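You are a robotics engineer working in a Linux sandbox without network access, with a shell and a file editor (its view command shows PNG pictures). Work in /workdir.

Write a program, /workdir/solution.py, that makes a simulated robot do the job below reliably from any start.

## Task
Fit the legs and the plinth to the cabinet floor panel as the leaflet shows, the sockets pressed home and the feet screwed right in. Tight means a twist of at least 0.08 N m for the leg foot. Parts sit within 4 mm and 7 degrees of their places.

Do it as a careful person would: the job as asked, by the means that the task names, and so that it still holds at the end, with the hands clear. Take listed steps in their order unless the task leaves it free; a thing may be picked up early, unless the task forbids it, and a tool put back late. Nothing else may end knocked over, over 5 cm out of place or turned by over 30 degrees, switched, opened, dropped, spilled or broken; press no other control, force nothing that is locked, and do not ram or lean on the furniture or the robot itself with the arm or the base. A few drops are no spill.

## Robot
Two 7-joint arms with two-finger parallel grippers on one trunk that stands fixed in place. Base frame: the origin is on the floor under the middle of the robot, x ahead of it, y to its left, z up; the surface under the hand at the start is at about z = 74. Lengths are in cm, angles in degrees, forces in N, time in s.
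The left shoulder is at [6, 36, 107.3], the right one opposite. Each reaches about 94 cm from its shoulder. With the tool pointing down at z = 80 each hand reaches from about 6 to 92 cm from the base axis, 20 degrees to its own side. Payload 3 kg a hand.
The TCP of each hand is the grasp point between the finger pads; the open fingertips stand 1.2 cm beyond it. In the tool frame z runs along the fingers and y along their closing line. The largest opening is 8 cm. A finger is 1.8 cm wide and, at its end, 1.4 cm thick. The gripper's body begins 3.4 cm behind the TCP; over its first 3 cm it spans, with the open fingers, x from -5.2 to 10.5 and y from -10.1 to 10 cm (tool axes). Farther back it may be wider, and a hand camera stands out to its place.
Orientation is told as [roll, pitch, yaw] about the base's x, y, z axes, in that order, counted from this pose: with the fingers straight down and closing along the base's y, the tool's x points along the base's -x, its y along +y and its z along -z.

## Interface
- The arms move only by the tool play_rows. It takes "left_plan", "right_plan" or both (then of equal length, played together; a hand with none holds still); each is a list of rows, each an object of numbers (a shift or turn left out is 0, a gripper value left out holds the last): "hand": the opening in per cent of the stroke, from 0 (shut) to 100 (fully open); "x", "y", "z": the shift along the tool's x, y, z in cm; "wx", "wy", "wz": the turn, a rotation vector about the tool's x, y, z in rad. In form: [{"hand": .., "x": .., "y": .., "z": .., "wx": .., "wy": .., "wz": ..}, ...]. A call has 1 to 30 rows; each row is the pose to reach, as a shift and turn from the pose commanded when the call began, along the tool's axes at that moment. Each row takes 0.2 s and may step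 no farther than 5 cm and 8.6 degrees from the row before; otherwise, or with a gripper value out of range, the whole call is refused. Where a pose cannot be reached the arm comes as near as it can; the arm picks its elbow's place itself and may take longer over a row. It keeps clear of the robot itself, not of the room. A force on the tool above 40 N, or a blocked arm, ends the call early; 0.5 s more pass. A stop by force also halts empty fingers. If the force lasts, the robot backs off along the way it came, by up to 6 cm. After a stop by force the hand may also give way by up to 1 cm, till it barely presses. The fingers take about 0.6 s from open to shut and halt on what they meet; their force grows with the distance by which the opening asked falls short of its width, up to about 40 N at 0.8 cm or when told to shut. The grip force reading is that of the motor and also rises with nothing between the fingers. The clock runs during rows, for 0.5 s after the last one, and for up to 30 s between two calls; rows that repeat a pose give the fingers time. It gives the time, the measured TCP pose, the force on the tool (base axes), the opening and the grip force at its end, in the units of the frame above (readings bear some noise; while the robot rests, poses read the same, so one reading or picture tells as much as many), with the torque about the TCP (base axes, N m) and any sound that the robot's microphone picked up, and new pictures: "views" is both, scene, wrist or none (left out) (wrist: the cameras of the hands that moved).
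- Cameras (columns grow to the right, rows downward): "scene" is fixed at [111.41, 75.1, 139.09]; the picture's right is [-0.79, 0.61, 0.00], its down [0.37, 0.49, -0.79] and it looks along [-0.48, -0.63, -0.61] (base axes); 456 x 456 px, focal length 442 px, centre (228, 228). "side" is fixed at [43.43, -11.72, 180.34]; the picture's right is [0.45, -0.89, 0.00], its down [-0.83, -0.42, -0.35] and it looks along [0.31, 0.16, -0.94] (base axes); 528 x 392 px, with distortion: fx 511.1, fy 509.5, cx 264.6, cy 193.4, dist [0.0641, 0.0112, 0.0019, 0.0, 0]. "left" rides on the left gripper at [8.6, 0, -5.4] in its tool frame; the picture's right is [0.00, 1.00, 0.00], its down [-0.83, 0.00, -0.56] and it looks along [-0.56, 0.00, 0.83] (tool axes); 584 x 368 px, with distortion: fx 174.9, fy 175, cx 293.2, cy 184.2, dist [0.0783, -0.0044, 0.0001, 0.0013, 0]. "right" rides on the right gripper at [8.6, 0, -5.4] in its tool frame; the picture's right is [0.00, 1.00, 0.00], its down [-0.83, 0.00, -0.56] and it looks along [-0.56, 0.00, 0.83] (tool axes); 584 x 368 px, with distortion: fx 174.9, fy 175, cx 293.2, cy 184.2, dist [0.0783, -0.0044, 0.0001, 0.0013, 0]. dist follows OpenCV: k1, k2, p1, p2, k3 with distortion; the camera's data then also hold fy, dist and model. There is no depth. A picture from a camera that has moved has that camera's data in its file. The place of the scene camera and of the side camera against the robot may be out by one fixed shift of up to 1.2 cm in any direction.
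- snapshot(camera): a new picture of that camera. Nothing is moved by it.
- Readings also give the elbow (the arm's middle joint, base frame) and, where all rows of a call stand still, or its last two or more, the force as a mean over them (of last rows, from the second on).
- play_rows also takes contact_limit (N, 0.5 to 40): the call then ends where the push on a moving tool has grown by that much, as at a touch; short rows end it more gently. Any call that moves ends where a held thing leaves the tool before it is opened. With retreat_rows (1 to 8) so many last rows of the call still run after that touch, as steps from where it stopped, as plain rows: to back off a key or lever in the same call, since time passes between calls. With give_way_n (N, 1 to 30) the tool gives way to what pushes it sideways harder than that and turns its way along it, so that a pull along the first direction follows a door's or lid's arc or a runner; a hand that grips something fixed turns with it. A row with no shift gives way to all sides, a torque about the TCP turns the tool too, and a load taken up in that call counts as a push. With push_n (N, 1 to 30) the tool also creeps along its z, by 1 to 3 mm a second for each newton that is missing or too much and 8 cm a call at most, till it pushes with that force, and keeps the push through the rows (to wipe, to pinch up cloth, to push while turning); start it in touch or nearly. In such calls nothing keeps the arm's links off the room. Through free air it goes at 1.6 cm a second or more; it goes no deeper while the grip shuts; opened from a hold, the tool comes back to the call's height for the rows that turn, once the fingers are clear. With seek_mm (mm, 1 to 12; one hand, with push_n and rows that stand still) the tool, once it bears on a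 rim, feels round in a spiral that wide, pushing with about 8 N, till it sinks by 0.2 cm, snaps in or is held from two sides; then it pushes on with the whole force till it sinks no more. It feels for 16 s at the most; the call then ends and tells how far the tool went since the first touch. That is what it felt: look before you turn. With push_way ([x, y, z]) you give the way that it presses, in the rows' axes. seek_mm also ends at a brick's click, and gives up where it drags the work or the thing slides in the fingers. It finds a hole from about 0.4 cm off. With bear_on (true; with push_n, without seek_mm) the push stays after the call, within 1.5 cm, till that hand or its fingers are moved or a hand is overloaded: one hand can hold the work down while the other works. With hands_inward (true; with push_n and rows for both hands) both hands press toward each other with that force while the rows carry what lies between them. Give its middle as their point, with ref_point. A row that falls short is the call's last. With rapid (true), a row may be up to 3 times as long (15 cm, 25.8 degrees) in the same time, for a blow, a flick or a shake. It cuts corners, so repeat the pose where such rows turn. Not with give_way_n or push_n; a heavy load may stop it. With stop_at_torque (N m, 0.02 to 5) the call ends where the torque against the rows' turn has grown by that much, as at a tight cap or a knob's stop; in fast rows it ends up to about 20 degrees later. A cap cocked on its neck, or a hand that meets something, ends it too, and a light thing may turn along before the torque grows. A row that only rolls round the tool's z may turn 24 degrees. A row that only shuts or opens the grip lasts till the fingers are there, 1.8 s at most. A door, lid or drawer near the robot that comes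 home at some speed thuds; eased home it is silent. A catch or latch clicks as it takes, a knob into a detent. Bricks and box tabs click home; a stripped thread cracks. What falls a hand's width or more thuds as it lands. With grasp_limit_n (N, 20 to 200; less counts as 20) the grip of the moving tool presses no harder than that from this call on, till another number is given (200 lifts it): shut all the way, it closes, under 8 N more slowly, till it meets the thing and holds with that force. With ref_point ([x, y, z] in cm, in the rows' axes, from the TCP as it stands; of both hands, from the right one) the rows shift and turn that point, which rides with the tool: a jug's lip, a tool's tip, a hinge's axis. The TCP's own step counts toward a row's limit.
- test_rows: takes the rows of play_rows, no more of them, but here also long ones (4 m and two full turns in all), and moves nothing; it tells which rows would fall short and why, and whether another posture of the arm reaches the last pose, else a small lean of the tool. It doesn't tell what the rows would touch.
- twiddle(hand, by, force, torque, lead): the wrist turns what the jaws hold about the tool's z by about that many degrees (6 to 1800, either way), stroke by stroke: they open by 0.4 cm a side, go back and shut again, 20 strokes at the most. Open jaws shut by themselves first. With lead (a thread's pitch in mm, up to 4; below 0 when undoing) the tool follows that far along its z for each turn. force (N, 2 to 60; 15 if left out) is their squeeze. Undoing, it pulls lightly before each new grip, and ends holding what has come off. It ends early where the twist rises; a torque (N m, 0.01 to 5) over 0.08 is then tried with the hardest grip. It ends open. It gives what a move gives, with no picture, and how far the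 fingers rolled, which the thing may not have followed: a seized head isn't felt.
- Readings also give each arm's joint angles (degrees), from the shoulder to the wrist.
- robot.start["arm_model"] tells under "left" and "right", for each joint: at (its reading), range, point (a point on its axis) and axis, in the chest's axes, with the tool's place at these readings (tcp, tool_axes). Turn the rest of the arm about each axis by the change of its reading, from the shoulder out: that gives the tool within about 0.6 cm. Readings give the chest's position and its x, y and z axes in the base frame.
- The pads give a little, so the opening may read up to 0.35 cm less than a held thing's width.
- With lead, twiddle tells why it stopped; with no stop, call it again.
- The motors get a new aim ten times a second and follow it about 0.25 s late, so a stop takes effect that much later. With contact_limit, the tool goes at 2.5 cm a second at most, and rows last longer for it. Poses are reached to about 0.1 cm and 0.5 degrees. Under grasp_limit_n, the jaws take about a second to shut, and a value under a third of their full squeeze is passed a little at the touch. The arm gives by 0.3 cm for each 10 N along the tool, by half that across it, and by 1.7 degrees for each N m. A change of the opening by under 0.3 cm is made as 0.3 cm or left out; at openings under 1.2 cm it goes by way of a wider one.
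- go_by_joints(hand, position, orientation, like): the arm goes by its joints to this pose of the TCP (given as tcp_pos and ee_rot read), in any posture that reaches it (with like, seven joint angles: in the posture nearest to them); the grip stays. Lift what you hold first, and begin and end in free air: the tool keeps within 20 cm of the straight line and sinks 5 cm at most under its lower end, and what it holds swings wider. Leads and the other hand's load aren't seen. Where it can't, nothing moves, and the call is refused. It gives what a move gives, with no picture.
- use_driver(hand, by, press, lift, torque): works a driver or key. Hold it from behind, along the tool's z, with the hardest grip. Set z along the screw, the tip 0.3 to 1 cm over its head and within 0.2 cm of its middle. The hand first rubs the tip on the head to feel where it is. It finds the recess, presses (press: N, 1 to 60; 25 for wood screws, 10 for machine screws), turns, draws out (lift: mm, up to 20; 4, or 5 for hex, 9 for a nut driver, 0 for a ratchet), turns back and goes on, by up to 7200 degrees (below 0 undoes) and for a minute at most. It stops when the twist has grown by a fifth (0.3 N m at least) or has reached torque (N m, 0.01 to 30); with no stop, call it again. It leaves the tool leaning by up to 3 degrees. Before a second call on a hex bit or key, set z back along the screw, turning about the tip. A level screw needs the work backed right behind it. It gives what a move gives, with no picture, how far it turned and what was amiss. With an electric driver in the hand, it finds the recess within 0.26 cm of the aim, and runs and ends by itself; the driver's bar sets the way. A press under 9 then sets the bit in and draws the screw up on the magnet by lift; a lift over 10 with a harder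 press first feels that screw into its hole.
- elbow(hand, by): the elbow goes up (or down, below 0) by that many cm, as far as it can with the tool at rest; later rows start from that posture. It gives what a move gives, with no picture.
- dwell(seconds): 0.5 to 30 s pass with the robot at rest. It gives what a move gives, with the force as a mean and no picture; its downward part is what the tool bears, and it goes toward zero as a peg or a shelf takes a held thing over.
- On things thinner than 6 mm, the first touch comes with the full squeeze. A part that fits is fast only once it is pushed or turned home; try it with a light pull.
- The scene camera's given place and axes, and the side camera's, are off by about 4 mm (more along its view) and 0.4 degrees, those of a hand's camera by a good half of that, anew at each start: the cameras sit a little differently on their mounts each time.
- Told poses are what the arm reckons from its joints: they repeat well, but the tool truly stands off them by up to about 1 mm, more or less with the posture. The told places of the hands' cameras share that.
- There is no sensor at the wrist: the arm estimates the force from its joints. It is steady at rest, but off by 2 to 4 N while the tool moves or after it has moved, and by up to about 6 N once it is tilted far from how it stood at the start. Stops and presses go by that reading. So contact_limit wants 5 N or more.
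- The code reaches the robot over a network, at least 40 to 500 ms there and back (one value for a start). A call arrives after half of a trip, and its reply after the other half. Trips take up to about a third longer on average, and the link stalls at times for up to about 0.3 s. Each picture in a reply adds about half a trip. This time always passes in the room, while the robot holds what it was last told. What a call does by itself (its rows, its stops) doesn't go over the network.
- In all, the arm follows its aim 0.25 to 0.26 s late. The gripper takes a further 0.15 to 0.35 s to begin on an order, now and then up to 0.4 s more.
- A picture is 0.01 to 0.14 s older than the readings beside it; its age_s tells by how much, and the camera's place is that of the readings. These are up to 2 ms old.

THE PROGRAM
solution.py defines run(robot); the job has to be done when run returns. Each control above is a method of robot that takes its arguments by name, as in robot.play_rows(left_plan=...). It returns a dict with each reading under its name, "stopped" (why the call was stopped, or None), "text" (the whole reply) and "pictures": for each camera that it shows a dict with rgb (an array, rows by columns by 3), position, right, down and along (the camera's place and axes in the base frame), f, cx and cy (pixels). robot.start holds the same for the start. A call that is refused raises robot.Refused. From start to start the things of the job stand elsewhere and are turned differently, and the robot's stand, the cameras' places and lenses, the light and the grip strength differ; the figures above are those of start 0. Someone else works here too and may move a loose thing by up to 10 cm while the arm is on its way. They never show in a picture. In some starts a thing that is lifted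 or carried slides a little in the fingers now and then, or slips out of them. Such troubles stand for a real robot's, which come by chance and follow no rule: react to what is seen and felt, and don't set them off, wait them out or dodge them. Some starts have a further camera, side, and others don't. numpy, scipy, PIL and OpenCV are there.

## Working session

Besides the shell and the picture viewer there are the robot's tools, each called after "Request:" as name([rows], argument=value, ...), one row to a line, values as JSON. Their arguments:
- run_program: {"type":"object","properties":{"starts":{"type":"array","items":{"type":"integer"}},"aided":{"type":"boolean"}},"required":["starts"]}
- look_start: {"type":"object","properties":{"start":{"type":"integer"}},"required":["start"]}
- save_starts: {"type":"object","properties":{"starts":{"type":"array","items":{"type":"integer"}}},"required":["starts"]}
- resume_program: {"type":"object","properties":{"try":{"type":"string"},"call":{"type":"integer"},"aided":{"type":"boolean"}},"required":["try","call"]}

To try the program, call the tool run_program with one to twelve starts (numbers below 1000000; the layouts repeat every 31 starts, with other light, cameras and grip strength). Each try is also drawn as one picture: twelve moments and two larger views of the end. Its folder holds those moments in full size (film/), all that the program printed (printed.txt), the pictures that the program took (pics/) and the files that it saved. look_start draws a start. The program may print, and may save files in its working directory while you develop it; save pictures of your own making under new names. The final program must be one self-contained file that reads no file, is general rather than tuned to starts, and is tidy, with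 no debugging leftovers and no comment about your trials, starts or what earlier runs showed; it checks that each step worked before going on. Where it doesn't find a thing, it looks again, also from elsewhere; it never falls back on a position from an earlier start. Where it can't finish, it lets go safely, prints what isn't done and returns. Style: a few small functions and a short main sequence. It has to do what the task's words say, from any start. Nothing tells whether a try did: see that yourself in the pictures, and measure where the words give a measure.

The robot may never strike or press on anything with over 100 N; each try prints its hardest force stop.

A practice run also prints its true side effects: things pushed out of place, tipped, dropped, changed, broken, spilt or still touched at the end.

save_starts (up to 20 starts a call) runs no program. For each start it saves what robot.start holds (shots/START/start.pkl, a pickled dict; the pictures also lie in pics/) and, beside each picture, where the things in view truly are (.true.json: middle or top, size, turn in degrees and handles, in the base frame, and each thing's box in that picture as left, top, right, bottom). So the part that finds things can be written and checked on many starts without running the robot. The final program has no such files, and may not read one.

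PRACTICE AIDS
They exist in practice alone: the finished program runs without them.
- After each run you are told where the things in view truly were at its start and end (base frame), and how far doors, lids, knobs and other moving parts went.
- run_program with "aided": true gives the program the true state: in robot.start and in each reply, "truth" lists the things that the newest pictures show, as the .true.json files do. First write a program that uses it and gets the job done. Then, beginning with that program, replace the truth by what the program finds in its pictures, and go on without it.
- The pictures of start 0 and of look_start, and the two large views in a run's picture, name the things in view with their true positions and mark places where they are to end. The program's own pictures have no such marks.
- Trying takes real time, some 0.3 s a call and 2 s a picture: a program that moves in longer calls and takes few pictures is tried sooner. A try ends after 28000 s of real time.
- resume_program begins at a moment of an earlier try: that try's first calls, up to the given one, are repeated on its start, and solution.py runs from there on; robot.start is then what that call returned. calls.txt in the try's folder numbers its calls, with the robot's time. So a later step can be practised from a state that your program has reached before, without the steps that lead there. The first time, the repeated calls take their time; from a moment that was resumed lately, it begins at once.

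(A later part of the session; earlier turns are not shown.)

```bash
cd /workdir; cat src/c_arm.py src/d_bench.py
```

```text
# ---------------------------------------------------------------- moving

class Upset(Exception):
    """A step did not go as it should."""


class Stuck(Exception):
    """A step cannot be done, and trying again will not help."""


class Arm:
    """One arm, moved to poses of the base frame."""
    STRETCH, HAND_LENGTH, WRIST_OFFSET, STIFFNESS = 71.9, 20.7, 8.8, 24

    def __init__(self, robot, name):
        self.robot, self.name = robot, name
        self.side = 1 if name == 'left' else -1
        self.shoulder = np.add(robot.start['chest position'], robot.start['arm_model'][name]['point'][0])
        self.rest = tool((56, 8 + 61 * self.side, 104))
        self.camera = Camera()
        self.load, self.held = None, None  # the part in the jaws, and its pose in the tool's frame
        self.widths = (0, 0)  # between which the jaws stand while they hold it
        self.sounds = ''
        self.goal, self.mishaps = self.rest, []  # where the hand was last sent, and where steps went wrong
        self.note(robot.start)

    def note(self, reply):
        """Take in the readings of a reply."""
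        self.reply = reply
        self.pose = frame(reply[f'{self.name}_tcp_pos'])
        self.pose[:3, :3] = Rotation.from_euler('xyz', reply[f'{self.name}_ee_rot'], degrees=True).as_matrix()
        self.pose = self.pose @ FINGERS_DOWN
        self.width = reply[f'{self.name}_gripper_width']
        self.force = np.array(reply[f'{self.name}_ft_force'])
        self.wound = abs(reply[f'{self.name}_joint angles'][2]) > 75  # the elbow has drifted far aside
        self.sounds += str(reply.get('heard', ''))

    def bearing(self, at):
        return np.degrees(np.arctan2(*(at - self.shoulder)[1::-1]))

    def slack(self, pose):
        """How much farther the arm could stretch at this pose."""
        wrist = place(pose, -self.HAND_LENGTH * UP) - self.shoulder
        along = wrist @ pose[:3, 2]
        return self.STRETCH - np.hypot(along, np.sqrt(wrist @ wrist - along ** 2) - self.WRIST_OFFSET)

    def leant(self, pose):
        """The pose, with the wrist leant back toward the shoulder if it is out of reach."""
        back = np.radians(2) * unit(np.cross(UP, self.shoulder - pose[:3, 3]))
        for _ in range(15):
            if self.slack(pose) < 0.3:
                pose = nudged(pose, np.r_[0, 0, 0, back], pose[:3, 3])
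        return pose

    def split(self, pose):
        """A pose as place, lean (a rotation vector) and the wrist's roll from its mid-range."""
        swing = unit(np.cross(-UP, pose[:3, 2])) * np.degrees(np.arccos(np.clip(-pose[2, 2], -1, 1)))
        level = Rotation.from_rotvec(-swing, degrees=True).as_matrix() @ (pose @ FINGERS_DOWN)[:3, :3]
        return np.r_[pose[:3, 3], swing[:2], wrap(heading(level) - self.bearing(pose[:3, 3]) + 45 * self.side)]

    def join(self, six):
        pose = tool(six[:3], six[5] + self.bearing(six[:3]) - 45 * self.side)
        return nudged(pose, np.radians([0, 0, 0, six[3], six[4], 0]), six[:3])

    def way(self, start, goals, step=4.5):
        """Poses from the start through the goals, in steps short enough for a row."""
        poses = []
        for a, b in itertools.pairwise(map(self.split, [start, *goals])):
            count, excess = norm((b - a)[:3]) / step, np.inf
            while excess > 1:
                stretch = [self.join(six) for six in np.linspace(a, b, int(count) + 2)]
                excess = max(angle_between(*pair) for pair in itertools.pairwise(stretch)) / 7.5
                count = (int(count) + 1) * excess
            poses += stretch[1:]
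        return poses

    def rows(self, poses, width=None):
        rows = []
        for pose in poses:
            change = inv(self.pose) @ pose
            numbers = np.r_[change[:3, 3], Rotation.from_matrix(change[:3, :3]).as_rotvec()]
            rows.append(dict(zip(('x', 'y', 'z', 'wx', 'wy', 'wz'), numbers.tolist())))
            if width is not None:
                rows[-1]['hand'] = min(100.0, width / 0.08)
        return {f'{self.name}_plan': rows}

    def play(self, poses, width=None, **options):
        """Play one call of rows; false if it ended early."""
        self.note(self.robot.play_rows(**self.rows(poses, width), **options))
        return not self.reply['stopped'] and not any('out of reach' in key for key in self.reply)

    def go(self, *goals, step=4.5, **options):
        poses, self.goal = self.way(self.pose, goals, step), goals[-1]
        return all(self.play(poses[i:i + 20], **options) for i in range(0, len(poses), 20))

    def must_go(self, *goals, **options):
        if not self.go(*goals, **options):
            why = str(self.reply['stopped'] or 'out of reach').split(';')[0]
            raise Upset(f'the {self.name} hand did not get there: {why}')

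    def unwind(self):
        """At the resting place, bring the elbow back over the line from shoulder to hand."""
        self.note(self.robot.go_by_joints(hand=self.name, position=self.rest[:3, 3].tolist(), orientation=[0, 0, 0],
                                          like=[-25, 10, 0, 120, 0, 55, -25]))

    def over(self, pose):
        return self.pose[2, 3] - pose[2, 3]

    def lower(self, goal):
        """Go down slowly till something is touched twice at one height; gives how far short that is."""
        for _ in range(6):
            before = self.pose
            if self.go(goal, step=0.4, contact_limit=8) or self.over(before) > -0.12:
                break
        return self.over(goal)

    def press(self, force, poses=(), **options):
        """Bear straight down with a force, standing still or while going through the poses."""
        self.play(poses or [self.pose] * 10, push_n=force, push_way=(-self.pose[2, :3]).tolist(), **options)

    def ease(self):
        """Take the push off the tool."""
        for _ in range(2):
            if self.force[2] > 4:
                self.go(raised(self.pose, self.force[2] / self.STIFFNESS))

    def holds(self):
        return self.widths[0] < self.width < self.widths[1]

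    def grip(self, width):
        self.play([self.pose] * 2, width)

    def screw(self):
        """Turn a foot in by some strokes; true once it is tight."""
        self.note(self.robot.twiddle(hand=self.name, by=900, force=15, lead=4, torque=0.2))
        return 'torque asked' in str(self.reply['stopped'])

    def look(self):
        return View(self.robot.snapshot(camera=self.name)['pictures'][self.name], self.camera)

    def fingers(self):
        return [('finger', self.pose @ frame(yaw=yaw) @ frame((0, self.width / 2, 0))) for yaw in (0, 180)]


def hand_points(opening):
    """Points on the fingers, the gripper's body, its camera and the wrist, in the tool's frame."""
    fingers = [(x, side * (opening / 2 + out * (1.4 + 0.33 * (1.2 - z))), z) for x in (-0.9, 0, 0.9)
               for side in (1, -1) for out in (0, 0.5, 1) for z in (1.2, 0, -1.2, -2.4)]
    body = [(side * x, y, z) for x, z in ((0.7, -3.4), (2.2, -3.4), (2.7, -6.5), (3.2, -10))
            for side in (1, -1) for y in np.linspace(-10.3, 10.3, 15)]
    profile = (-5.2, -8.5), (-5.2, -4), (-3.7, -4), (4, -7), (5.5, -6.3), (7, -4.8), (8.9, -3.5), (10.5, -5.6), (9, -7.5)
    camera = [(x, y, z) for x, z in profile for y in (-1.8, 0, 1.8)]
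    wrist = [(r * np.cos(a) - off, r * np.sin(a) + off, z) for a in np.arange(0, 6.2, 0.3)
             for r, off, z in ((4.8, 0, -10.5), (4, 3.4, -11.5), (7, 0, -17), (7, 0, -22), (7, 0, -26))]
    return np.array(fingers + body + camera + wrist)
# ---------------------------------------------------------------- the bench

ROUNDS = ((72, 32, 105), (68, 24, 108), (76, 40, 104))  # where to look from: ahead, beside the panel, height


class Part:
    """A part: loose, with its pose in the base frame, or on a leg, with its pose on the panel."""

    def __init__(self, kind, pose, leg=None):
        self.kind, self.pose, self.leg = kind, pose, leg
        self.handled, self.done = False, False


class Bench:
    """The two arms and all that is known of the things before them."""
    MAP = Grid(0.3, [TRAY_TOP])

    def __init__(self, robot):
        self.arms = [Arm(robot, 'left'), Arm(robot, 'right')]
        self.panel = None
        self.parts = []
        self.ground = np.full(self.MAP.points.shape[:2], TRAY_TOP, np.float32)
        self.table = np.zeros(self.ground.shape, bool)  # where parts can lie

    def where(self, part):
        return part.pose if part.leg is None else self.panel @ part.pose

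    def fitted(self, kind, leg):
        return next((part for part in self.parts if (part.kind, part.leg) == (kind, leg)), None)

    def vacant(self, kind):
        return [leg for leg in KINDS[kind].legs if not self.fitted(kind, leg)]

    def loose(self, kind):
        """The loose parts of a kind; if some lie on the panel, where they are in the way, only those."""
        loose = [part for part in self.parts if (part.kind, part.leg) == (kind, None)]
        return [part for part in loose if over_panel(self.panel, part.pose[:3, 3])] or loose

    def things(self, *without):
        """Kind and pose of the parts that are not in a hand."""
        without += tuple(arm.load for arm in self.arms)
        return [(part.kind, self.where(part)) for part in self.parts if part not in without]

    def heights(self, margin, *without):
        """A map of the highest thing within a margin of each cell."""
        panel = [] if self.panel is None else [('panel', self.panel)]
        return self.MAP.heights(self.things(*without) + panel, margin, self.ground)

    def floor(self):
        """A map of the surfaces that parts can lie on; inf elsewhere."""
        return np.where(self.table, self.MAP.heights([('panel', self.panel)], 0, self.ground), np.inf)

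    def clearance(self, heights, pose, points):
        """How far the points, held at the pose, stay above a map of heights."""
        points = place(pose, points)
        return (points[:, 2] - heights[self.MAP.cells(points)]).min()

    def free_spots(self, part):
        """Level places with room for a part, one about the panel and one before each arm."""
        floor, room = self.heights(0, part), 0
        for level in (TABLE, PANEL_TOP, TRAY_TOP)[:2 if part.kind == 'tube' else 3]:  # a tray's holes would tip a tube
            flat = np.pad((abs(floor - level) < 0.1) & self.table, 1)
            room += ndimage.distance_transform_edt(flat, self.MAP.size)[1:-1, 1:-1].clip(max=12)
        free = room > (7.5 if part.kind == 'tube' else 4.5)
        spots = np.c_[self.MAP.points[free][:, 0, :2], floor[free]]
        aims = [self.panel[:3, 3]] + [arm.shoulder + (58, 0, -30) for arm in self.arms]
        return [spots[(norm(spots - aim, axis=1) - 2 * room[free]).argmin()] for aim in aims if free.any()]

    def travel(self, arm, goal, width=None):
        """Take a hand and its load up, over all that is in the way, and down to the goal."""
        points, heights = hand_points(8), self.heights(1.5)
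        if arm.load:
            points = np.vstack([points, place(arm.held, points_of(arm.load.kind))])
        level = max(pose[2, 3] - self.clearance(heights, pose, points) + 3 for pose in arm.way(arm.pose, [goal], 1.5))
        up, over = (arm.leant(raised(pose, max(level - pose[2, 3], 0))) for pose in (arm.pose, goal))
        if norm((goal - arm.pose)[:2, 3]) > 1 or angle_between(goal, arm.pose) > 3 or level < goal[2, 3]:
            arm.must_go(up, over, width=width)
        if level > goal[2, 3]:
            arm.must_go(goal, step=1.2, width=width)

    def park(self, arm):
        if norm(arm.pose - arm.rest) > 0.5:
            self.travel(arm, arm.rest, width=8)
            arm.unwind()

    def make_way(self, arm):
        """Get an arm ready for work, with the other one out of its way."""
        for other in self.arms:
            if other is not arm or arm.wound:
                self.park(other)

    def look_from(self, arm, at, yaw):
        """Take a picture from a place, or from as near to it as the arm gets."""
        pose = tool(at, yaw)
        while arm.slack(pose) < 1:
            pose = shifted(pose, unit(arm.shoulder - pose[:3, 3]) * (1, 1, 0))
        self.make_way(arm)
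        with contextlib.suppress(Upset):
            self.travel(arm, arm.leant(raised(pose, max(3 - self.clearance(self.heights(1.5), pose, hand_points(8)), 0))))
        return arm.look()

    def look_across(self, arm, pose):
        """A picture of a place of work with the hand turned by a quarter: one picture alone ranges poorly."""
        yaw = heading(pose @ FINGERS_DOWN) - np.copysign(90, arm.split(pose)[5])
        return self.look_from(arm, (*pose[:2, 3], SAFE_LEVEL + 2), yaw)

    def look_round(self, x, aside, height):
        """Pictures of the bench left and right of the panel, each from four sides."""
        return [self.look_from(arm, (x + ahead, self.panel[1, 3] + (aside + out) * arm.side, height), yaw * arm.side)
                for arm in self.arms for ahead, out, yaw in ((0, -13, 60), (0, 2, 0), (2, 14, -65), (8, 2, -175))]

    def look_closely(self, at):
        """Pictures of a spot from close by, from four sides."""
        arm = min(self.arms, key=lambda arm: norm(arm.shoulder - at))
        return [self.look_from(arm, at + 9 * UP, yaw * arm.side) for yaw in (90, 0, -90, -175)]

    def find_panel(self):
        """Find the bare panel, and set up both hand cameras on its holes. Gives the pictures."""
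        left = self.arms[0]
        views = []
        for x, y in ((70, 14), (76, 0), (70, 30), (62, 10)):
            views.append(self.look_from(left, (x, y, 106), 0))
            self.panel, score = spot_panel(views)
            if score > 0.75:
                break
        else:
            self.panel = None
            raise Upset('the panel was not found')
        for arm in self.arms:
            for x, y, z, yaw in ((-3, 2, 17, 70), (-3, 4, 20, 0), (-3, 7, 17, -75), (-6, 2, 17, -170)):
                views.append(self.look_from(arm, place(self.panel, np.array([x, y * arm.side, z])), yaw * arm.side))
        self.panel = spot_panel(views)[0]
        views += self.look_round(*ROUNDS[0])
        rough, self.panel = self.panel, None
        for x, y in ((0, 0), (0, 1.3), (0, -1.3), (1.3, 0), (-1.3, 0)):
            panel, quality = calibrate(views, shifted(rough, (x, y, 0)))
            if quality > 0.7:
                self.panel = panel
                return views
        raise Upset("the panel's holes were not made out")

    def follow_panel(self, views, hiding=()):
        """Refine the panel's pose by its holes and sockets; gives how well they were met."""
        def measure(panel, reach):
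            standing = [(part.kind, panel @ part.pose) for part in self.parts if part.leg is not None]
            return [edges(view, 'socket' if self.fitted('socket', leg) else 'holes', at, reach,
                          [other for other in standing if norm(other[1] - at) > 0.1] + list(hiding), ground=PANEL_TOP)
                    for view in views for leg in range(4) for at in [panel @ seat('socket', leg, 0)]]

        def swung(turn, x, y):
            start = self.panel @ frame((x, y, 0), turn) @ frame((-x, -y, 0))
            return fit(measure, start, (0.5, 0.5, 0.01, 0, 0, 2))
        panel, quality = swung(0, 0, 0)
        if quality < 0.75:  # work on a leg may have swung the panel round it
            other = max((swung(turn, *leg) for turn in (3, -3, 6, -6) for leg in LEGS), key=lambda found: found[1])
            panel, quality = other if other[1] > 0.83 else (panel, quality)
        if quality > 0.5:
            self.panel = panel
        return quality

    def refind_panel(self, arm, fewest=2):
        """Find the panel again after it has moved. Gives the pictures."""
        views = []
        for x, y, yaw in ((-2, 2, 0), (2, 6, -75), (4, 0, -170), (0, -4, 70)):
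            views.append(self.look_from(arm, self.panel[:3, 3] + (x, y * arm.side, 28), yaw * arm.side))
            panel, score = spot_panel(views)
            if len(views) >= fewest and score > 0.6:
                before, self.panel = self.panel, panel
                if self.follow_panel(views) > 0.6:
                    return views
                self.panel = before
        raise Upset('the panel was not found again')

    def sight(self, part, view, earlier):
        """Refine where a part stands; gives how far that is from where it was thought to be."""
        views = [view, *earlier]
        if part.leg is not None and self.follow_panel(views) < 0.4:
            raise Upset('the panel is not where it was')
        before = self.where(part)
        if part.leg is None:
            pose, quality = best_fit(views, part.kind, before, self.things(part), (1, 1, 0.02, 0.1, 0.1, 8))
        else:
            pose, quality = fit_part(views, part.kind, before, self.things(part), FIXED)
        if quality < 0.45 or part.kind == 'tube' and fit_part([view], 'tube', pose, self.things(part), FIXED)[1] < 0.5:
            raise Upset(f'a {part.kind} is not where it was')
        part.pose = pose if part.leg is None else inv(self.panel) @ pose
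        return norm((pose - before)[:3, 3])

    def tube_top_offset(self, view, leg, hiding):
        """How far the top of a fitted tube stands off the axis of its leg."""
        tube = self.fitted('tube', leg)
        if not tube:
            return np.zeros(3)
        pose, others = self.where(tube), self.things(tube) + hiding
        leaning, quality = fit(lambda at, reach: [edges(view, 'tube', at, reach, others)],
                               pose, (0.03, 0.03, 0.01, 1.5, 1.5, 0), reaches=(0.4, 0.4, 0.2, 0.2))
        return (place(leaning, 11.6 * UP) - place(pose, 11.6 * UP)) * (1, 1, 0) * (quality > 0.5)

    def sits(self, part, views):
        """How well the pictures show a part where it should be."""
        pose, quality = fit_part(views, part.kind, self.where(part), self.things(part), FIXED)
        return quality * (norm((pose - self.where(part))[:3, 3]) < 0.45)

    def inspect(self, arm, part):
        """See whether a part sits in its place on the panel, if need be from several sides."""
        view = arm.look()
        if self.follow_panel([view]) > 0.45 and self.sits(part, [view]) > 0.5:
            return True
        return self.sits(part, self.refind_panel(arm)) > 0.45

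    def still_there(self, part, views):
        """Whether a part is where it was; a fitted one is, unless a picture sees through its place."""
        if part.leg is None:
            return not part.handled and self.sits(part, views) > 0.55
        spot = middle(part.kind, self.where(part)) + UP * (part.kind == 'foot')
        return self.sits(part, views) > 0.4 or sum(view.bare(spot, self.panel) for view in views) < 2

    def askew(self, clip, views):
        """Whether a fitted clip has swung round on its tube."""
        poses = [self.where(clip) @ frame(yaw=yaw) for yaw in range(0, 360, 15)]
        scores = [fit_part(views, 'clip', pose, self.things(clip), FIXED)[1] for pose in poses]
        return max(scores) > scores[0] + 0.07

    def plinth_offset(self, arm, plinth):
        """How far the fitted plinth stands off the panel's middle, seen from behind with both ends in sight."""
        views = [self.look_from(arm, place(self.panel, np.array([x, 0, 23])), heading(self.panel)) for x in (5, 9)]
        if self.follow_panel(views) < 0.6:
            raise Upset('the panel is not where it was')
        pose, quality = fit_part(views, 'plinth', self.where(plinth), self.things(plinth), (0.1, 1, 0.05, 0.1, 0.1, 1))
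        if quality < 0.45:
            raise Upset('the plinth is not where it was')
        return (inv(self.panel) @ pose)[1, 3]

    def missing(self):
        return sum(len(spec.legs) for spec in KINDS.values()) - len(self.parts)

    def undone(self):
        """What is left to do, in words."""
        done = Counter(part.kind for part in self.parts if part.done)
        return ', '.join(f'{left} x {kind}' for kind, spec in KINDS.items() if (left := len(spec.legs) - done[kind]))

    def add(self, found):
        """List new parts. One that seems to stand nearly upright, a little off the surface, stands on it."""
        for kind, pose in found:
            level = self.floor()[self.MAP.cells(pose[None, :3, 3])][0]
            flat = pose[2, 2] > 0.975 and abs(pose[2, 3] - level) < 0.7
            self.parts.append(Part(kind, frame((*pose[:2, 3], level), heading(pose)) if flat else pose))

    def search(self, views):
        """List the parts that are missing: many as they were laid out, the last two however they lie."""
        def find(pictures, stances, least=0.5):
            return find_parts(pictures, self.panel, self.floor(), stances, self.things(), least)
        if self.missing() > 2:
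            self.add(find(views, LAID_OUT))
        if self.missing() in (1, 2):
            count = len(self.parts)
            self.add(find(views, LAID_OUT + FALLEN, 0.3))
            close = [view for part in self.parts[count:] for view in self.look_closely(middle(part.kind, part.pose))]
            del self.parts[count:]
            found = find(views + close, LAID_OUT + FALLEN, 0.4) if close else []
            self.add([(kind, any_way_round(views + close, kind, pose, self.things())) for kind, pose in found])

    def take_stock(self):
        """Find the panel and all parts, looking again from elsewhere for those that are missing."""
        if self.panel is None:
            views = self.find_panel()
        else:
            views = self.refind_panel(self.arms[0], 4) + self.look_round(*ROUNDS[0])
        self.map_ground(views)
        self.parts = [part for part in self.parts if self.still_there(part, views)]
        for clip in filter(None, (self.fitted('clip', leg) for leg in (0, 1))):
            clip.done = not self.askew(clip, views)
        self.search(views)
        for place_to_look in ROUNDS[1:]:
            if self.missing():
                self.search(self.look_round(*place_to_look))

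    def map_ground(self, views):
        """Map the table, the trays on it, and the slope of whatever stands behind them."""
        cells = self.MAP.points[..., 0, :]
        blue, low_blue = np.array([[view.sample(view.blue / (view.light + 0.4), at) for view in views]
                                   for at in (cells, cells + (TABLE - TRAY_TOP) * UP)])
        top = (low_blue > 0.13).any(0)
        seen_past = (blue > -0.1) & [view.bare(cells, self.panel) for view in views]
        trays = hulls(((blue < -0.2).sum(0) > 2) & ~seen_past.any(0))
        behind = ~top & ~trays & ~over_panel(self.panel, cells) & (cells[..., 0] > 85)
        slope = 1.8 * self.MAP.size * ndimage.binary_opening(behind, np.ones((15, 45))).cumsum(0)
        self.ground = np.float32(np.where(trays, TRAY_TOP, TABLE + slope))
        self.table = hulls(top) & (trays | (slope == 0))
```

```bash
cd /workdir; cat src/e_plan.py
```

```text
# ---------------------------------------------------------------- planning

HOVER = 6  # height over a grip from which the hand takes a look
ROOM = 1.1  # how much wider than a part the jaws open
TUBE_GRIP = 9.3 * UP  # where a lying tube is taken to stand it up
Move = namedtuple('Move', 'cost arm part grasp leg')


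def grasps(kind):
    """The ways to hold a part for fitting: tool poses in its frame, each with what speaks against it."""
    spec = KINDS[kind]
    yaws = {'clip': (90, -90), 'plinth': (90, -90), 'socket': range(0, 360, 30)}.get(kind, range(0, 360, 15))
    spots = {'clip': [(0.86, 0)], 'plinth': [(0, 0), (0, 2), (0, 4)]}.get(kind, [(0, 0)])
    backs = {'socket': (0, 0.4, 0.8), 'foot': (0, 0.4, 0.8), 'clip': (0, 0.3)}.get(kind, [0])
    for tilt in sorted({sign * tilt for tilt in spec.tilts for sign in (1, -1)}):
        height = spec.tips + 1.2 * np.cos(np.radians(tilt)) + 0.9 * abs(np.sin(np.radians(tilt)))
        for yaw, (x, y), back in itertools.product(yaws, spots, backs):
            on_corners = kind == 'socket' and yaw % 60 > 0
            yield tool((x, y, height), yaw, tilt) @ frame(-back * UP), y / 3 + on_corners + 4 * back


def pinches(part):
    """The ways to merely pick a part up as it lies: tool poses in its frame, their cost and their width."""
    points = points_of(part.kind)
    spots = [TUBE_GRIP, 6 * UP, 3 * UP, UP] if part.kind == 'tube' else [points.mean(0)]
    for spot, yaw, tilt, back in itertools.product(spots, range(0, 360, 10), range(-50, 51, 10), (0, 0.5, 1)):
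        grasp = inv(part.pose) @ tool(place(part.pose, spot), yaw, tilt) @ frame(-back * UP)
        _, across, along = place(inv(grasp), points).T
        line, width = abs(grasp[:3, 1]), 2 * abs(across).max()
        askew = line[2] + line[:2].min() * (part.kind in ('socket', 'clip'))
        if along.min() > -3.2 and width < (4.6 if part.kind == 'tube' else 7.4):
            yield grasp, 15 * askew + 4 * back, np.ceil(2 * width) / 2


def rater(bench, arm, width, rise, without):
    """A function that tells how awkward a pose of the hand is: inf if out of reach or obstructed."""
    points, near, far = hand_points(width + ROOM), bench.heights(0.3, *without), bench.heights(1.8, *without)

    def rate(pose):
        if pose[2, 2] > -np.cos(np.radians(55)) or bench.clearance(near, pose, points) < 0.05:
            return np.inf
        slack, roll = min(arm.slack(pose), arm.slack(raised(pose, rise))), arm.split(pose)[5]
        if slack < 0.1 or abs(roll) > 161:
            return np.inf
        strain = max(1.5 - slack, 0) + max(abs(roll) - 145, 0) / 10 + 5 * (lean(pose) > 33 and abs(roll) > 90)
        failed = sum(norm((pose - bad)[:2, 3]) < 5 and angle_between(pose, bad) < 25 for bad in arm.mishaps)
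        return ((lean(pose) / 20) ** 2 + ((roll - 45 * arm.side) / 150) ** 2 + strain + 3 * failed
                + (bench.clearance(far, pose, points) < 0))
    return rate


def seat_rater(bench, arm, kind, leg, *gone):
    """A function that gives, for a grasp, the cost and the turn of the best way onto a leg."""
    spec = KINDS[kind]
    below = [part for part in bench.parts if part.leg == leg and kind != 'plinth']
    rate = rater(bench, arm, spec.grip[1], spec.entry - spec.release + spec.hover, [*below, *gone])
    seats = {turn: bench.panel @ seat(kind, leg, spec.release) @ frame(yaw=turn) for turn in range(0, 360, spec.period)}
    known = {}

    def cost(pose):
        key = pose.round(2).tobytes()
        return known[key] if key in known else known.setdefault(key, rate(pose))
    return lambda grasp: min((cost(at @ grasp), turn) for turn, at in seats.items())


def direct_move(bench, kind, leg, sources, *gone):
    """The easiest way for one arm to bring one of the sources to a leg."""
    moves, options = [Move(np.inf, None, None, None, leg)], list(grasps(kind))
    for arm in bench.arms:
        at_seat = seat_rater(bench, arm, kind, leg, *gone)
        for part in sources:
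            below = [other for other in bench.parts if other.leg == part.leg and other.leg is not None]
            rate, pose = rater(bench, arm, KINDS[kind].grip[1], HOVER, [part, *below, *gone]), bench.where(part)
            costs = ((grasp, cost + rate(pose @ grasp)) for grasp, cost in options)
            moves += [Move(cost + at_seat(grasp)[0], arm, part, grasp, leg) for grasp, cost in costs if cost < np.inf]
    return min(moves, key=lambda move: move.cost)


def next_move(bench, kind):
    """The next move toward filling a leg: straight there, or first onto a later leg for the other arm."""
    leg, *stops = bench.vacant(kind)
    relay, loose = kind in ('tube', 'foot'), bench.loose(kind)
    waiting = [part for part in bench.parts if part.kind == kind and part.leg is not None and part.leg > leg]
    best = direct_move(bench, kind, leg, loose + waiting * relay)
    for stop in stops if relay and best.cost > 2.5 else ():
        first = direct_move(bench, kind, stop, loose)
        stand_in = Part(kind, seat(kind, stop, KINDS[kind].release), stop)
        cost = first.cost + direct_move(bench, kind, leg, [stand_in]).cost + 2
        best = min(best, first._replace(cost=cost), key=lambda move: move.cost)
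    return best


def set_down_spots(bench, part):
    """Free spots for a part, each with the cost of going on from there. On the panel it is in the way."""
    def onward(spot):
        stand_in = Part(part.kind, frame(spot, heading(bench.panel)))
        return min(direct_move(bench, part.kind, bench.vacant(part.kind)[0], [stand_in], part).cost, 9)
    return [(spot, onward(spot) + 4 * over_panel(bench.panel, spot)) for spot in bench.free_spots(part)]


def landing(part, grasp, spots, rate):
    """The cost and the pose of the best way to set a held part down, as upright as may be.

    A tube is either stood up or laid flat, turned so that it can be stood up the next time.
    """
    def later(pose):
        if part.kind == 'tube' and pose[2, 2] < 0.7:
            return rate(tool(place(pose, TUBE_GRIP), heading(pose @ frame(pitch=-90)), -42))
        return abs(heading(pose)) / 45 if part.kind == 'clip' else 2 * pose[0, 2]
    options, upright = [(np.inf, None)], np.degrees(np.arctan2(-grasp[2, 0], -grasp[2, 2]))
    for tilt in (upright, upright + 90, upright - 90) if part.kind == 'tube' else range(-50, 51, 10):
        lying = tool((0, 0, 0), 0, tilt) @ inv(grasp)
        lying = shifted(lying, [*-middle(part.kind, lying)[:2], -corners_of(part.kind, lying)[:, 2].min()])
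        over = np.degrees(np.arccos(np.clip(lying[2, 2], -1, 1)))
        for (spot, onward), yaw in itertools.product(spots, range(0, 360, 30)):
            pose = frame(spot, yaw) @ lying
            options.append((rate(pose @ grasp) + (over / 15) ** 2 + later(pose) + onward, pose))
    return min(options, key=lambda option: option[0])


def turning_move(bench, kind):
    """The best way to pinch a part that lies badly and to set it down better, if there is one."""
    moves = []
    spots = {part: set_down_spots(bench, part) for part in bench.loose(kind)}
    for arm, part in itertools.product(bench.arms, spots):
        rate = functools.cache(functools.partial(rater, bench, arm, rise=HOVER, without=[part]))
        options = [(cost + rate(width)(part.pose @ grasp), grasp, width) for grasp, cost, width in pinches(part)]
        for cost, grasp, width in sorted(options, key=lambda option: option[0])[:100]:
            if cost < np.inf:
                more, pose = landing(part, grasp, spots[part], rate(width))
                moves.append((cost + more, arm, part, grasp, (0.5, width), pose))
    cost, *move = min(moves, key=lambda move: move[0], default=[np.inf])
    return move if cost < np.inf else None


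def upright_grasp(bench, part, options):
    """The arm and the grasp, out of the options, that suit a part on a leg best."""
    rated = []
    for arm in bench.arms:
        rate = rater(bench, arm, KINDS[part.kind].grip[1], 4, [other for other in bench.parts if other.leg == part.leg])
        for grasp in options:
            pose = bench.where(part) @ grasp
            rated.append((rate(pose) + abs(arm.split(pose)[5]) / 60, arm, grasp))
    cost, arm, grasp = min(rated, key=lambda option: option[0])
    if cost == np.inf:
        raise Upset(f'no hand gets at a fitted {part.kind}')
    return arm, grasp


def pull_needed(bench):
    """How far the panel has to come toward the robot for upright hands to reach all of the work."""
    spots = [seat('foot', leg, 21) for leg in range(4)] + [seat('plinth', 0, 18)]

    def slack(pull):
        poses = [shifted(bench.panel, (-pull, 0, 0)) @ spot @ FINGERS_DOWN for spot in spots]
        return min(max(arm.slack(pose) for arm in bench.arms) for pose in poses)
    pull = next((pull for pull in np.arange(0, 15, 0.25) if slack(pull) > (1.5 if pull < 4.5 else 0.8)), 0)
    return pull if pull > 1.25 else 0
```

```bash
cd /workdir; cat src/f_steps.py; cat devlog.py; cat mk.sh; cat ed.py
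```

```text
# ---------------------------------------------------------------- taking and carrying

def approach(bench, arm, part, grasp, grip=None):
    """Bring the open hand over a part, looking at it on the way down, and go down to the grasp."""
    long = part.kind == 'plinth'  # only a picture from higher up shows both its ends
    height = max(20 if long else HOVER, SAFE_LEVEL + 2 - (bench.where(part) @ grasp)[2, 3])
    arm.widths = grip or KINDS[part.kind].grip
    bench.make_way(arm)
    views = [bench.look_across(arm, part.pose @ grasp)] if (part.kind, part.leg) == ('tube', None) else []
    bench.travel(arm, arm.leant(raised(bench.where(part) @ grasp, height)), width=arm.widths[1] + ROOM)
    for _ in range(4):
        view = arm.look()
        if bench.sight(part, view, views) < 0.5 and height < HOVER + 2:
            break
        views, height = views + [view] * long, HOVER
        arm.must_go(raised(bench.where(part) @ grasp, HOVER), step=1.2)
    goal = bench.where(part) @ grasp
    arm.must_go(shifted(goal, 4 * unit(UP - goal[2, 1] * goal[:3, 1])), step=1.2)  # square to the closing line
    if arm.lower(goal) > 0.6:
        raise Upset(f'the hand met something on its way down to a {part.kind}')


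def pick(bench, arm, part, grasp, grip=None):
    part.handled = True
    approach(bench, arm, part, grasp, grip)
    arm.grip(0)
    if not arm.holds():
        raise Upset(f'the jaws did not close on a {part.kind} as they should')
    part.pose, part.leg, part.done = bench.where(part), None, False
    miss = place(inv(arm.pose), (part.pose @ grasp)[:3, 3]) * (1, 0, 1)
    arm.load, arm.held = part, shifted(inv(grasp), miss)
    arm.must_go(raised(arm.pose, 3.2), step=0.8)


def check_plinth(arm, view):
    """See that the plinth has not slid down or tipped in the jaws; the camera looks along its top."""
    sags = 14.5 - place(inv(arm.pose @ arm.held), plinth_top(view))[:, 2]
    arm.held = arm.held @ frame(-np.clip(sags.mean(), -0.5, 3) * UP)
    if sags.max() > 0.9:
        raise Upset('the plinth has slid in the jaws')


def check_load(bench, arm, view):
    """Measure how the part sits in the jaws, where it may have slid down or aside."""
    kind, before = arm.load.kind, arm.pose @ arm.held
    others = bench.things() + arm.fingers()

    def best(shape, starts, freedom, pivot, reaches=(0.4, 0.3, 0.2, 0.2)):
        def measure(at, reach):
            return [edges(view, shape, at, reach, others + [(kind, at)] * (shape != kind), rows=330)]
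        return max((fit(measure, start, freedom, pivot, reaches, fewest=12) for start in starts),
                   key=lambda found: found[1] - 0.1 * norm((before - found[0])[:3, 3]))
    jaws = frame(arm.pose[:3, 3], heading(arm.pose @ frame(yaw=90)) - 90)
    play, slides = (0.06, 0.1, 0.15, 0.1, 0.7, 0.2), np.arange(0, 2.5, 0.3)
    pose, quality = best(kind, [raised(before, -slid) for slid in slides[::2]], play, jaws)
    if quality < 0.7 and kind != 'tube':
        starts = [shifted(before, aside * jaws[:3, 0] - slid * UP) for aside in np.arange(-1, 1.1, 0.25) for slid in slides]
        other = best(kind, starts, (0.12, *play[1:]), jaws, (0.2, 0.15, 0.1, 0.1))
        pose, quality = other if other[1] > quality + 0.2 * (kind != 'clip') else (pose, quality)
    if kind == 'tube':
        pose = raised(pose, (before - pose)[2, 3])
        starts = [raised(pose, -slid) @ frame(yaw=turn) for slid in slides[::2] for turn in range(0, 60, 12)]
        end = best('spigot', starts, (0.1, 0.1, 0.3, 0, 0, 8), None)[0]
        pose = raised(pose, (end - pose)[2, 3]) @ frame(yaw=heading(end) - heading(pose))
    if quality > 0.5:
        arm.held = inv(arm.pose) @ pose
    return quality


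def line_up(bench, arm, leg):
    """Carry the load over its leg and sight both. Gives the hand's pose with the load at height 0."""
    kind = arm.load.kind
    low = KINDS[kind].entry + KINDS[kind].hover
    height = max(low, SAFE_LEVEL + 1 - PANEL_TOP) if kind in ('tube', 'plinth') else low

    def origin():
        turn = seat_rater(bench, arm, kind, leg)(inv(arm.held))[1]
        return bench.panel @ seat(kind, leg, 0) @ frame(yaw=turn) @ inv(arm.held)
    refound = False
    for _ in range(5):
        before, hover = bench.panel, raised(origin(), height)
        if kind == 'tube':  # so that the spigot does not show against the dark socket
            hover = shifted(hover, hover[:3, 0] * (-4, -4, 0))
        bench.travel(arm, arm.leant(hover))
        view, hiding = arm.look(), [(kind, arm.pose @ arm.held)]
        if not arm.holds():
            raise Upset(f'a {kind} has slipped out of the jaws')
        if kind == 'plinth':
            check_plinth(arm, view)
        elif height == low:
            check_load(bench, arm, view)
        if bench.follow_panel([view], hiding) < 0.5 and not refound:
            bench.refind_panel(arm)
            refound = True
        elif height == low and norm(bench.panel - before) < 1:
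            return shifted(origin(), bench.tube_top_offset(view, leg, hiding) * (kind in ('clip', 'foot')))
        height = low
    raise Upset(f'a {kind} could not be lined up with its place')


def let_go(arm):
    """Open the jaws and draw the hand straight up."""
    arm.ease()
    arm.grip(min(arm.width + 1.4, 8))
    arm.load = None
    arm.go(arm.leant(raised(arm.pose, 5)), step=1.2)


def put_back(bench, arm):
    """Set the load down where it was taken; a tube goes on a free spot, and the plinth beside its stand."""
    part = arm.load
    if part.kind == 'tube':
        cost, pose = landing(part, inv(arm.held), set_down_spots(bench, part), rater(bench, arm, arm.width, HOVER, []))
        part.pose = pose if cost < np.inf else part.pose
    spot = part.pose @ frame((-6 * (part.kind == 'plinth'), 0, 0)) @ inv(arm.held)
    bench.travel(arm, arm.leant(raised(spot, 6)))
    arm.lower(raised(spot, TABLE - TRAY_TOP))
    let_go(arm)


def take_tube_away(bench, kind):
    """Lift a bare tube off its leg if a fallen part lies so near it that no hand gets past."""
    bare = [leg for leg in range(4) if not bench.fitted('clip', leg) and not bench.fitted('foot', leg)]
    gaps = [(norm((bench.where(tube) - part.pose)[:2, 3]), tube) for part in bench.loose(kind)
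            for tube in bench.parts if tube.kind == 'tube' and tube.leg in bare]
    gap, tube = min(gaps, key=lambda pair: pair[0], default=(np.inf, None))
    if gap < 12:
        arm, grasp = upright_grasp(bench, tube, [grasp for grasp, _ in grasps('tube')])
        pick(bench, arm, tube, grasp)
        put_back(bench, arm)


def turn_over(bench, kind):
    """Take a part that no hand can fit as it lies, and set it down more upright on a free spot."""
    move = turning_move(bench, kind)
    if not move:
        take_tube_away(bench, kind)
        move = turning_move(bench, kind)
    if not move:
        raise Upset(f'no {kind} was found that a hand can bring to its place')
    arm, part, grasp, grip, pose = move
    pick(bench, arm, part, grasp, grip)
    part.pose = pose
    put_back(bench, arm)


# ---------------------------------------------------------------- fitting

def sink(arm, origin, height):
    """Go straight down till the load is at a height or bears; gives the height reached."""
    arm.lower(raised(arm.pose, height - arm.over(origin)))
    return arm.over(origin)


def feel_way(arm, origin):
    """Feel round for the opening with the load on its rim; gives the height reached."""
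    arm.press(8, seek_mm=6)
    return arm.over(origin)


def seat_socket(arm, origin):
    """Press till the pegs snap in. Once they are in the holes, the socket must not be lifted."""
    if sink(arm, origin, 0.7) > 1.8:
        return False
    arm.sounds = ''
    for _ in range(4):
        arm.press(30, give_way_n=3)
        entered = arm.over(origin) < 0.6
        if entered and 'snap' not in arm.sounds:
            arm.go(raised(arm.pose, -0.3), raised(arm.pose, -0.3))
        arm.ease()
        if 'snap' in arm.sounds:
            return True
        if entered:
            arm.grip(arm.width + 1)
            arm.go(raised(arm.pose, 0.2))
            arm.grip(0)
        else:
            feel_way(arm, origin)
    if arm.over(origin) < 0.8:
        let_go(arm)
        raise Stuck('a socket does not snap home')
    return False


def seat_tube(arm, origin):
    """Lower the tube; while it bears on the socket, turn it to and fro till the spigot drops in."""
    def turned(angle):
        return nudged(arm.pose, np.radians([0, 0, 0, 0, 0, angle]), (arm.pose @ arm.held)[:3, 3])
    for sweep in (9, -18, 40, -40, -22):
        if sink(arm, origin, 0.2) < 1.4:
            break
        angles = np.linspace(0, sweep, int(abs(sweep) / 1.5) + 1)
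        arm.press(6, [turned(angle) for angle in angles], stop_at_torque=0.15)
        if arm.reply['stopped']:
            arm.go(turned(-2 * np.sign(sweep)))
    arm.press(12)
    return arm.over(origin) < 1.2


def seat_clip(arm, origin):
    """Take the ring down the tube as far as the hand can follow; it slides the rest by itself.

    Once the ring is over the tube it must not be lifted, or it may take the tube along.
    """
    if sink(arm, origin, 10.5) > 11.4:
        feel_way(arm, origin)
        arm.ease()
    if arm.over(origin) > 11.6:
        return False
    if sink(arm, origin, KINDS['clip'].release) > 9:
        arm.press(10, [arm.pose] * 5, give_way_n=3)
    return True


def seat_foot(arm, origin):
    """Stand the stud in the mouth of the thread."""
    return sink(arm, origin, 11.1) < 11.7 or feel_way(arm, origin) < 11.7


def seat_plinth(arm, origin):
    """Slide the channels down over the clips' tabs till the plinth stands on the panel.

    What is met above the channels' mouths is not felt round on, for that would turn the clips.
    """
    if 0.7 < sink(arm, origin, -0.7) < 2.7:
        feel_way(arm, origin)
        sink(arm, origin, -0.7)
    return arm.over(origin) < 0.7


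SEATERS = {'socket': seat_socket, 'tube': seat_tube, 'clip': seat_clip, 'foot': seat_foot, 'plinth': seat_plinth}


def put_on(bench, arm, leg):
    """Fit the load to a leg, let go and see that it sits there."""
    part, spec = arm.load, KINDS[arm.load.kind]
    for _ in range(3):
        origin = line_up(bench, arm, leg)
        arm.must_go(arm.leant(raised(origin, spec.entry + 3)), step=1.2)
        arm.lower(raised(origin, spec.entry + 0.6))
        if SEATERS[part.kind](arm, origin):
            part.leg, part.pose = leg, seat(part.kind, leg, spec.release if part.kind == 'foot' else spec.home)
            let_go(arm)
            if not bench.inspect(arm, part):
                raise Upset(f'a {part.kind} does not sit in its place')
            part.done = part.kind not in FINISHERS
            return
        arm.ease()
        arm.must_go(arm.leant(raised(origin, spec.entry + 3)), step=0.8)
    raise Upset(f'a {part.kind} did not go into its place')


def pull_panel(bench):
    """Slide the panel nearer by one of its rear legs, if the hands do not reach all of the work."""
    pull, handles = pull_needed(bench), [part for part in bench.parts if part.leg in (2, 3)]
    if pull and handles:
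        handle = max(handles, key=lambda part: part.pose[2, 3])
        arm, grasp = upright_grasp(bench, handle, [grasp for grasp, _ in grasps(handle.kind) if lean(grasp) < 1])
        approach(bench, arm, handle, grasp)
        arm.grip(0)
        arm.go(shifted(arm.pose, (-pull, 0, 0)), step=0.4)
        bench.panel = shifted(bench.panel, (-pull, 0, 0))
        let_go(arm)
        bench.refind_panel(arm)


def fit_parts(bench, kind):
    while bench.vacant(kind):
        pull_panel(bench)
        move = next_move(bench, kind)
        if move.cost == np.inf:
            turn_over(bench, kind)
            raise Upset(f'a {kind} lay badly and had to be turned over')
        pick(bench, move.arm, move.part, move.grasp)
        put_on(bench, move.arm, move.leg)


def screw_in(bench, foot):
    """Turn a foot in till it is tight, and see that it has gone right down."""
    pull_panel(bench)
    arm, grasp = upright_grasp(bench, foot, [tool(2.9 * UP, yaw) for yaw in range(0, 360, 15)])
    approach(bench, arm, foot, grasp)
    tight = any(arm.screw() for _ in range(6))
    let_go(arm)
    if not tight:
        raise Upset('a foot does not come tight')
    before, foot.pose = foot.pose, seat('foot', foot.leg, KINDS['foot'].home)
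    foot.done = bench.inspect(arm, foot)
    if not foot.done:
        foot.pose = before
        raise Upset('a foot is tight but not right down')


def centre_plinth(bench, plinth):
    """Shift the plinth along, its clips swinging with it, till its ends are flush with the panel's sides."""
    arm, grasp = upright_grasp(bench, plinth, [grasp for grasp, _ in grasps('plinth')])
    for _ in range(5):
        offset = bench.plinth_offset(arm, plinth)
        plinth.done = abs(offset) < 0.16
        if plinth.done:
            return
        approach(bench, arm, plinth, grasp)
        arm.grip(0)
        arm.go(shifted(arm.pose, -offset * bench.panel[:3, 1]), step=0.1)
        let_go(arm)
    raise Stuck('the plinth does not come to the middle')


FINISHERS = {'foot': screw_in, 'plinth': centre_plinth}


# ---------------------------------------------------------------- the job

PATIENCE = 8  # how often one stage of the work may go wrong


def assemble(bench):
    """Go through the leaflet, from wherever the work stands."""
    bench.take_stock()
    for kind, spec in KINDS.items():
        fit_parts(bench, kind)
        for part in (bench.fitted(kind, leg) for leg in spec.legs):
            if kind in FINISHERS and not part.done:
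                FINISHERS[kind](bench, part)


def clear_hands(bench):
    """Set down what a hand still holds, and park both hands."""
    for arm in sorted(bench.arms, key=lambda arm: -norm(arm.pose - arm.rest)):
        with contextlib.suppress(Upset, arm.robot.Refused):
            if arm.load and arm.holds():
                arm.ease()
                put_back(bench, arm)
        with contextlib.suppress(Upset, arm.robot.Refused):
            if arm.load or arm.pose[2, 3] < SAFE_LEVEL + 2:
                let_go(arm)
            bench.park(arm)


def run(robot):
    bench, troubles = Bench(robot), Counter()
    while max(troubles.values(), default=0) < PATIENCE:
        try:
            assemble(bench)
            break
        except Stuck as trouble:
            print(f'Stopping: {trouble}.')
            break
        except (Upset, ValueError, robot.Refused) as trouble:
            print(f'Trouble: {trouble}.')
            troubles[bench.undone()] += 1
            for arm in bench.arms:
                arm.mishaps.append(arm.goal)
        finally:
            clear_hands(bench)
    print(f'Not done: {bench.undone()}.' if bench.undone() else 'The legs and the plinth are fitted.')


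# ---- development only: keep every picture with the truth, log the steps
import pickle as _pickle, sys as _sys, traceback as _tb
np.set_printoptions(precision=2,suppress=True,linewidth=200)
_LOG=[]; _F=open('log.txt','w'); _T=open('truth.txt','w'); _S={'truth':[],'t':0,'n':0}
_KIND={'leg socket':'socket','leg tube':'tube','plinth clip':'clip','leg foot':'foot','plinth':'plinth','cabinet floor panel':'panel'}
_MID={'socket':(0,0,.75),'tube':(0,0,5.8),'clip':(.86,0,.7),'foot':(0,0,1.75),'plinth':(-.45,0,7.25),'panel':(0,0,-.9)}
def _log(*a): print(f"{_S['t']:.0f}s #{_S['n']}",*a,file=_F,flush=True)
def _truth(r):
    t=r.get('truth'); t=(t['things'] if isinstance(t,dict) else t)
    if t:
        _S['truth']=t; print(_S['n'],_S['t'],[(_KIND.get(x['name']),x['centre'],x['yaw'],x['tilt']) for x in t],file=_T,flush=True)
def _err(kind,pose):
    c=place(pose,np.array(_MID[kind],float)); T=[t for t in _S['truth'] if _KIND.get(t['name'])==kind]
    if not T: return ''
    t=min(T,key=lambda t:norm(t['centre']-c)); per={'socket':180,'tube':60,'foot':1e-9}.get(kind,360)
    return f"err{c-t['centre']} yaw{wrap(heading(pose)-t['yaw']-90,per):.1f} lean{lean(pose):.1f}/{t['tilt']}"
class _Spy:
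    def __init__(s,r): s._r=r; s.start=r.start; s.Refused=r.Refused
    def __getattr__(s,name):
        def call(**k):
            r=getattr(s._r,name)(**k); _S['n']+=1; _S['t']=r.get('time_s',_S['t']); _truth(r)
            extra={a:b for a,b in r.items() if 'joints allow' not in a and 'stops so' not in a and not a.startswith(('left_','right_','chest','time_s','text','pictures','stopped','truth','taken','every row'))}
            if r['stopped'] or extra or 'push_n' in k or _sys._getframe(2).f_code.co_name=='grip':
                h=k.get('hand') or ('left' if 'left_plan' in k else 'right')
                _log('   ',_sys._getframe(2).f_code.co_name.replace('<genexpr>','go'),{a:b for a,b in k.items() if a not in('left_plan','right_plan','push_way','hand')},r.get(h+'_tcp_pos'),'F',r.get(h+'_ft_force'),'w',r.get(h+'_gripper_width'),(r['stopped'] or '').replace('the force on the tool changed by as much as was asked','dF').replace('stopped in ','').replace('the force on the tool','F')[:42],str(extra)[:420] if extra else '')
            return r
        return call
def _look(self):
    r=self.robot.snapshot(camera=self.name); p=dict(r['pictures'][self.name]); v=View(p,self.camera)
    p['rgb']=cv2.imencode('.png',p['rgb'])[1]
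    tag=_sys._getframe(1).f_code.co_name.strip('<>'); _LOG.append(0); b=_S.get('bench')
    _pickle.dump(dict(tag=tag,hand=self.name,pic=p,pose=self.pose,width=self.width,truth=r.get('truth'),mount=self.camera.mount,white=self.camera.white,time=_S['t'],
        load=self.load and self.load.kind,held=self.held,panel=b.panel,parts=[(q.kind,q.pose,q.leg,q is self.load) for q in b.parts]),open(f'v{len(_LOG):03d}_{tag}.pkl','wb'))
    return v
Arm.look=_look
def _wrap(owner,name,after):
    f=getattr(owner,name) if owner else globals()[name]
    def g(*a,**k):
        try: r=f(*a,**k)
        except Upset as e:
            if not hasattr(e,'told'): e.told=1; _log('UPSET',e,' <- '.join(f.name for f in _tb.extract_tb(e.__traceback__)[::-1] if f.name!='g'))
            raise
        m=after(r,*a)
        if m: _log(name,m)
        return r
    setattr(owner,name,g) if owner else globals().__setitem__(name,g)
def _near(arm): return ' '.join(f"{_KIND.get(t['name'])}{np.array(t['centre'])}y{t['yaw']:.0f}t{t['tilt']}" for t in _S['truth'] if _KIND.get(t['name']) and norm((t['centre']-arm.pose[:3,3])[:2])<3.5)
_wrap(Bench,'__init__',lambda r,b,*a:_S.update(bench=b))
_wrap(Bench,'find_panel',lambda r,b,*a:_err('panel',b.panel))
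_wrap(Bench,'refind_panel',lambda r,b,*a:_err('panel',b.panel))
_wrap(Bench,'follow_panel',lambda r,b,*a:f'v{len(_LOG)} q{r:.2f} '+_err('panel',b.panel))
_wrap(Bench,'search',lambda r,b,*a:f'v{len(_LOG)} missing {b.missing()} '+' '.join(f'{p.kind}{middle(p.kind,p.pose).round(1)}'+(f'L{np.degrees(np.arccos(p.pose[2,2])):.0f}' if p.pose[2,2]<.996 else '') for p in b.parts if p.leg is None))
_wrap(Bench,'sight',lambda r,b,part,*a:f'v{len(_LOG)} moved {r:.2f} '+_err(part.kind,b.where(part)))
_wrap(Bench,'sits',lambda r,b,part,*a:(part.leg is not None or r<.7) and f'v{len(_LOG)} {part.kind} {part.leg} q{r:.2f} '+_err(part.kind,b.where(part)))
_wrap(Bench,'inspect',lambda r,b,arm,part:f'{r} {part.kind} {part.leg} '+_near(arm))
_wrap(None,'next_move',lambda r,b,*a:'none' if r.cost==np.inf else f'{r.part.kind} {b.where(r.part)[:3,3]} -> leg {r.leg} {r.arm.name} tilt {lean(r.grasp):.0f} cost {r.cost:.1f}')
_wrap(None,'turning_move',lambda r,b,*a:'none' if not r else f'{r[0].name} pick lean {lean(r[1].pose@r[2]):.0f} grip {r[3]} to {r[4][:3,3]} over {lean(r[4]):.0f} lean {lean(r[4]@r[2]):.0f}')
_wrap(None,'pull_needed',lambda r,*a:r and f'{r}')
_wrap(None,'check_load',lambda r,b,arm,*a:f'v{len(_LOG)} {arm.load.kind} q{r:.2f} w{arm.width} '+_err(arm.load.kind,arm.pose@arm.held))
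_wrap(None,'check_plinth',lambda r,arm,*a:f'v{len(_LOG)} w{arm.width} '+_err('plinth',arm.pose@arm.held))
def _toff():
    T=_S['truth']; P=[t for t in T if _KIND.get(t['name'])=='panel']; L=[t for t in T if t['name']=='plinth']; S=[t['centre'] for t in T if _KIND.get(t['name']) in('socket','tube','foot') and P and t['centre'][0]>P[0]['centre'][0]]
    if not(P and L): return ''
    w=frame(yaw=P[0]['yaw']+90)[:3,1]
    return f"true {w@(np.array(L[0]['centre'])-P[0]['centre']):.2f} by legs({len(S)}) {w@(np.array(L[0]['centre'])-np.mean(S,0)):.2f} clips {[t['yaw']-P[0]['yaw'] for t in T if _KIND.get(t['name'])=='clip']}"
_wrap(Bench,'plinth_offset',lambda r,*a:f'v{len(_LOG)} {r:.2f} '+_toff())
_wrap(Bench,'askew',lambda r,*a:f'{r}')
_wrap(None,'sink',lambda r,arm,o,*a:f'h{r:.2f} off{(arm.pose-o)[:2,3]}')
_wrap(None,'feel_way',lambda r,*a:f'h{r:.2f}')
_wrap(Bench,'travel',lambda r,b,arm,g,*a:(_S.get('joints') or g is arm.rest) and f"{arm.name} {g[:3,3]} {arm.reply[arm.name+'_joint angles']}")
_wrap(None,'assemble',lambda r,*a:'done')
_wrap(None,'put_back',lambda r,b,arm:_near(arm))
_skip=set(); _fit_parts=fit_parts
class _End(Stuck): pass
def fit_parts(bench,kind):
    if kind in _skip: raise _End('test over')
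    _fit_parts(bench,kind)
_run=run
def run(robot):
    try: _run(_Spy(robot))
    except Exception as e: _log('CRASH',repr(e),' <- '.join(f'{f.name}:{f.lineno}' for f in _tb.extract_tb(e.__traceback__)[::-1] if f.name!='g')); print('CRASH',repr(e)[:200])
    _F.close()
#!/bin/bash
# mk.sh [extra files]: solution.py = src/* + extras
cd /workdir; python3 - "$@" <<'PY'
import sys,glob
open('solution.py','w').write('\n\n'.join(open(f).read() for f in sorted(glob.glob('src/*.py')))+''.join(open(f).read() for f in sys.argv[1:]))
PY
python3 -m py_compile solution.py && wc -l solution.py
import re
def sub(p,a,b):
    s=open(p).read(); assert s.count(a)==1,(p,s.count(a),a); open(p,'w').write(s.replace(a,b))
def fn(p,name,new):
    """replace a whole function or method"""
    s=open(p).read(); m=re.search(rf'^( *)def {name}\(.*?(?=\n+^\1(?:def |@|class |[A-Za-z#])|\n+^(?:def |class |[A-Z#])|\n*\Z)',s,re.S|re.M); assert m,name
    if not new: s=s[:m.start()]+s[m.end():].lstrip('\n')
    else: s=s[:m.start()]+new.strip('\n')+s[m.end():]
    open(p,'w').write(s)
g,v,c,b,e,f=[f'/workdir/src/{n}.py' for n in('a_geometry','b_vision','c_arm','d_bench','e_plan','f_steps')]; d='/workdir/devlog.py'
```

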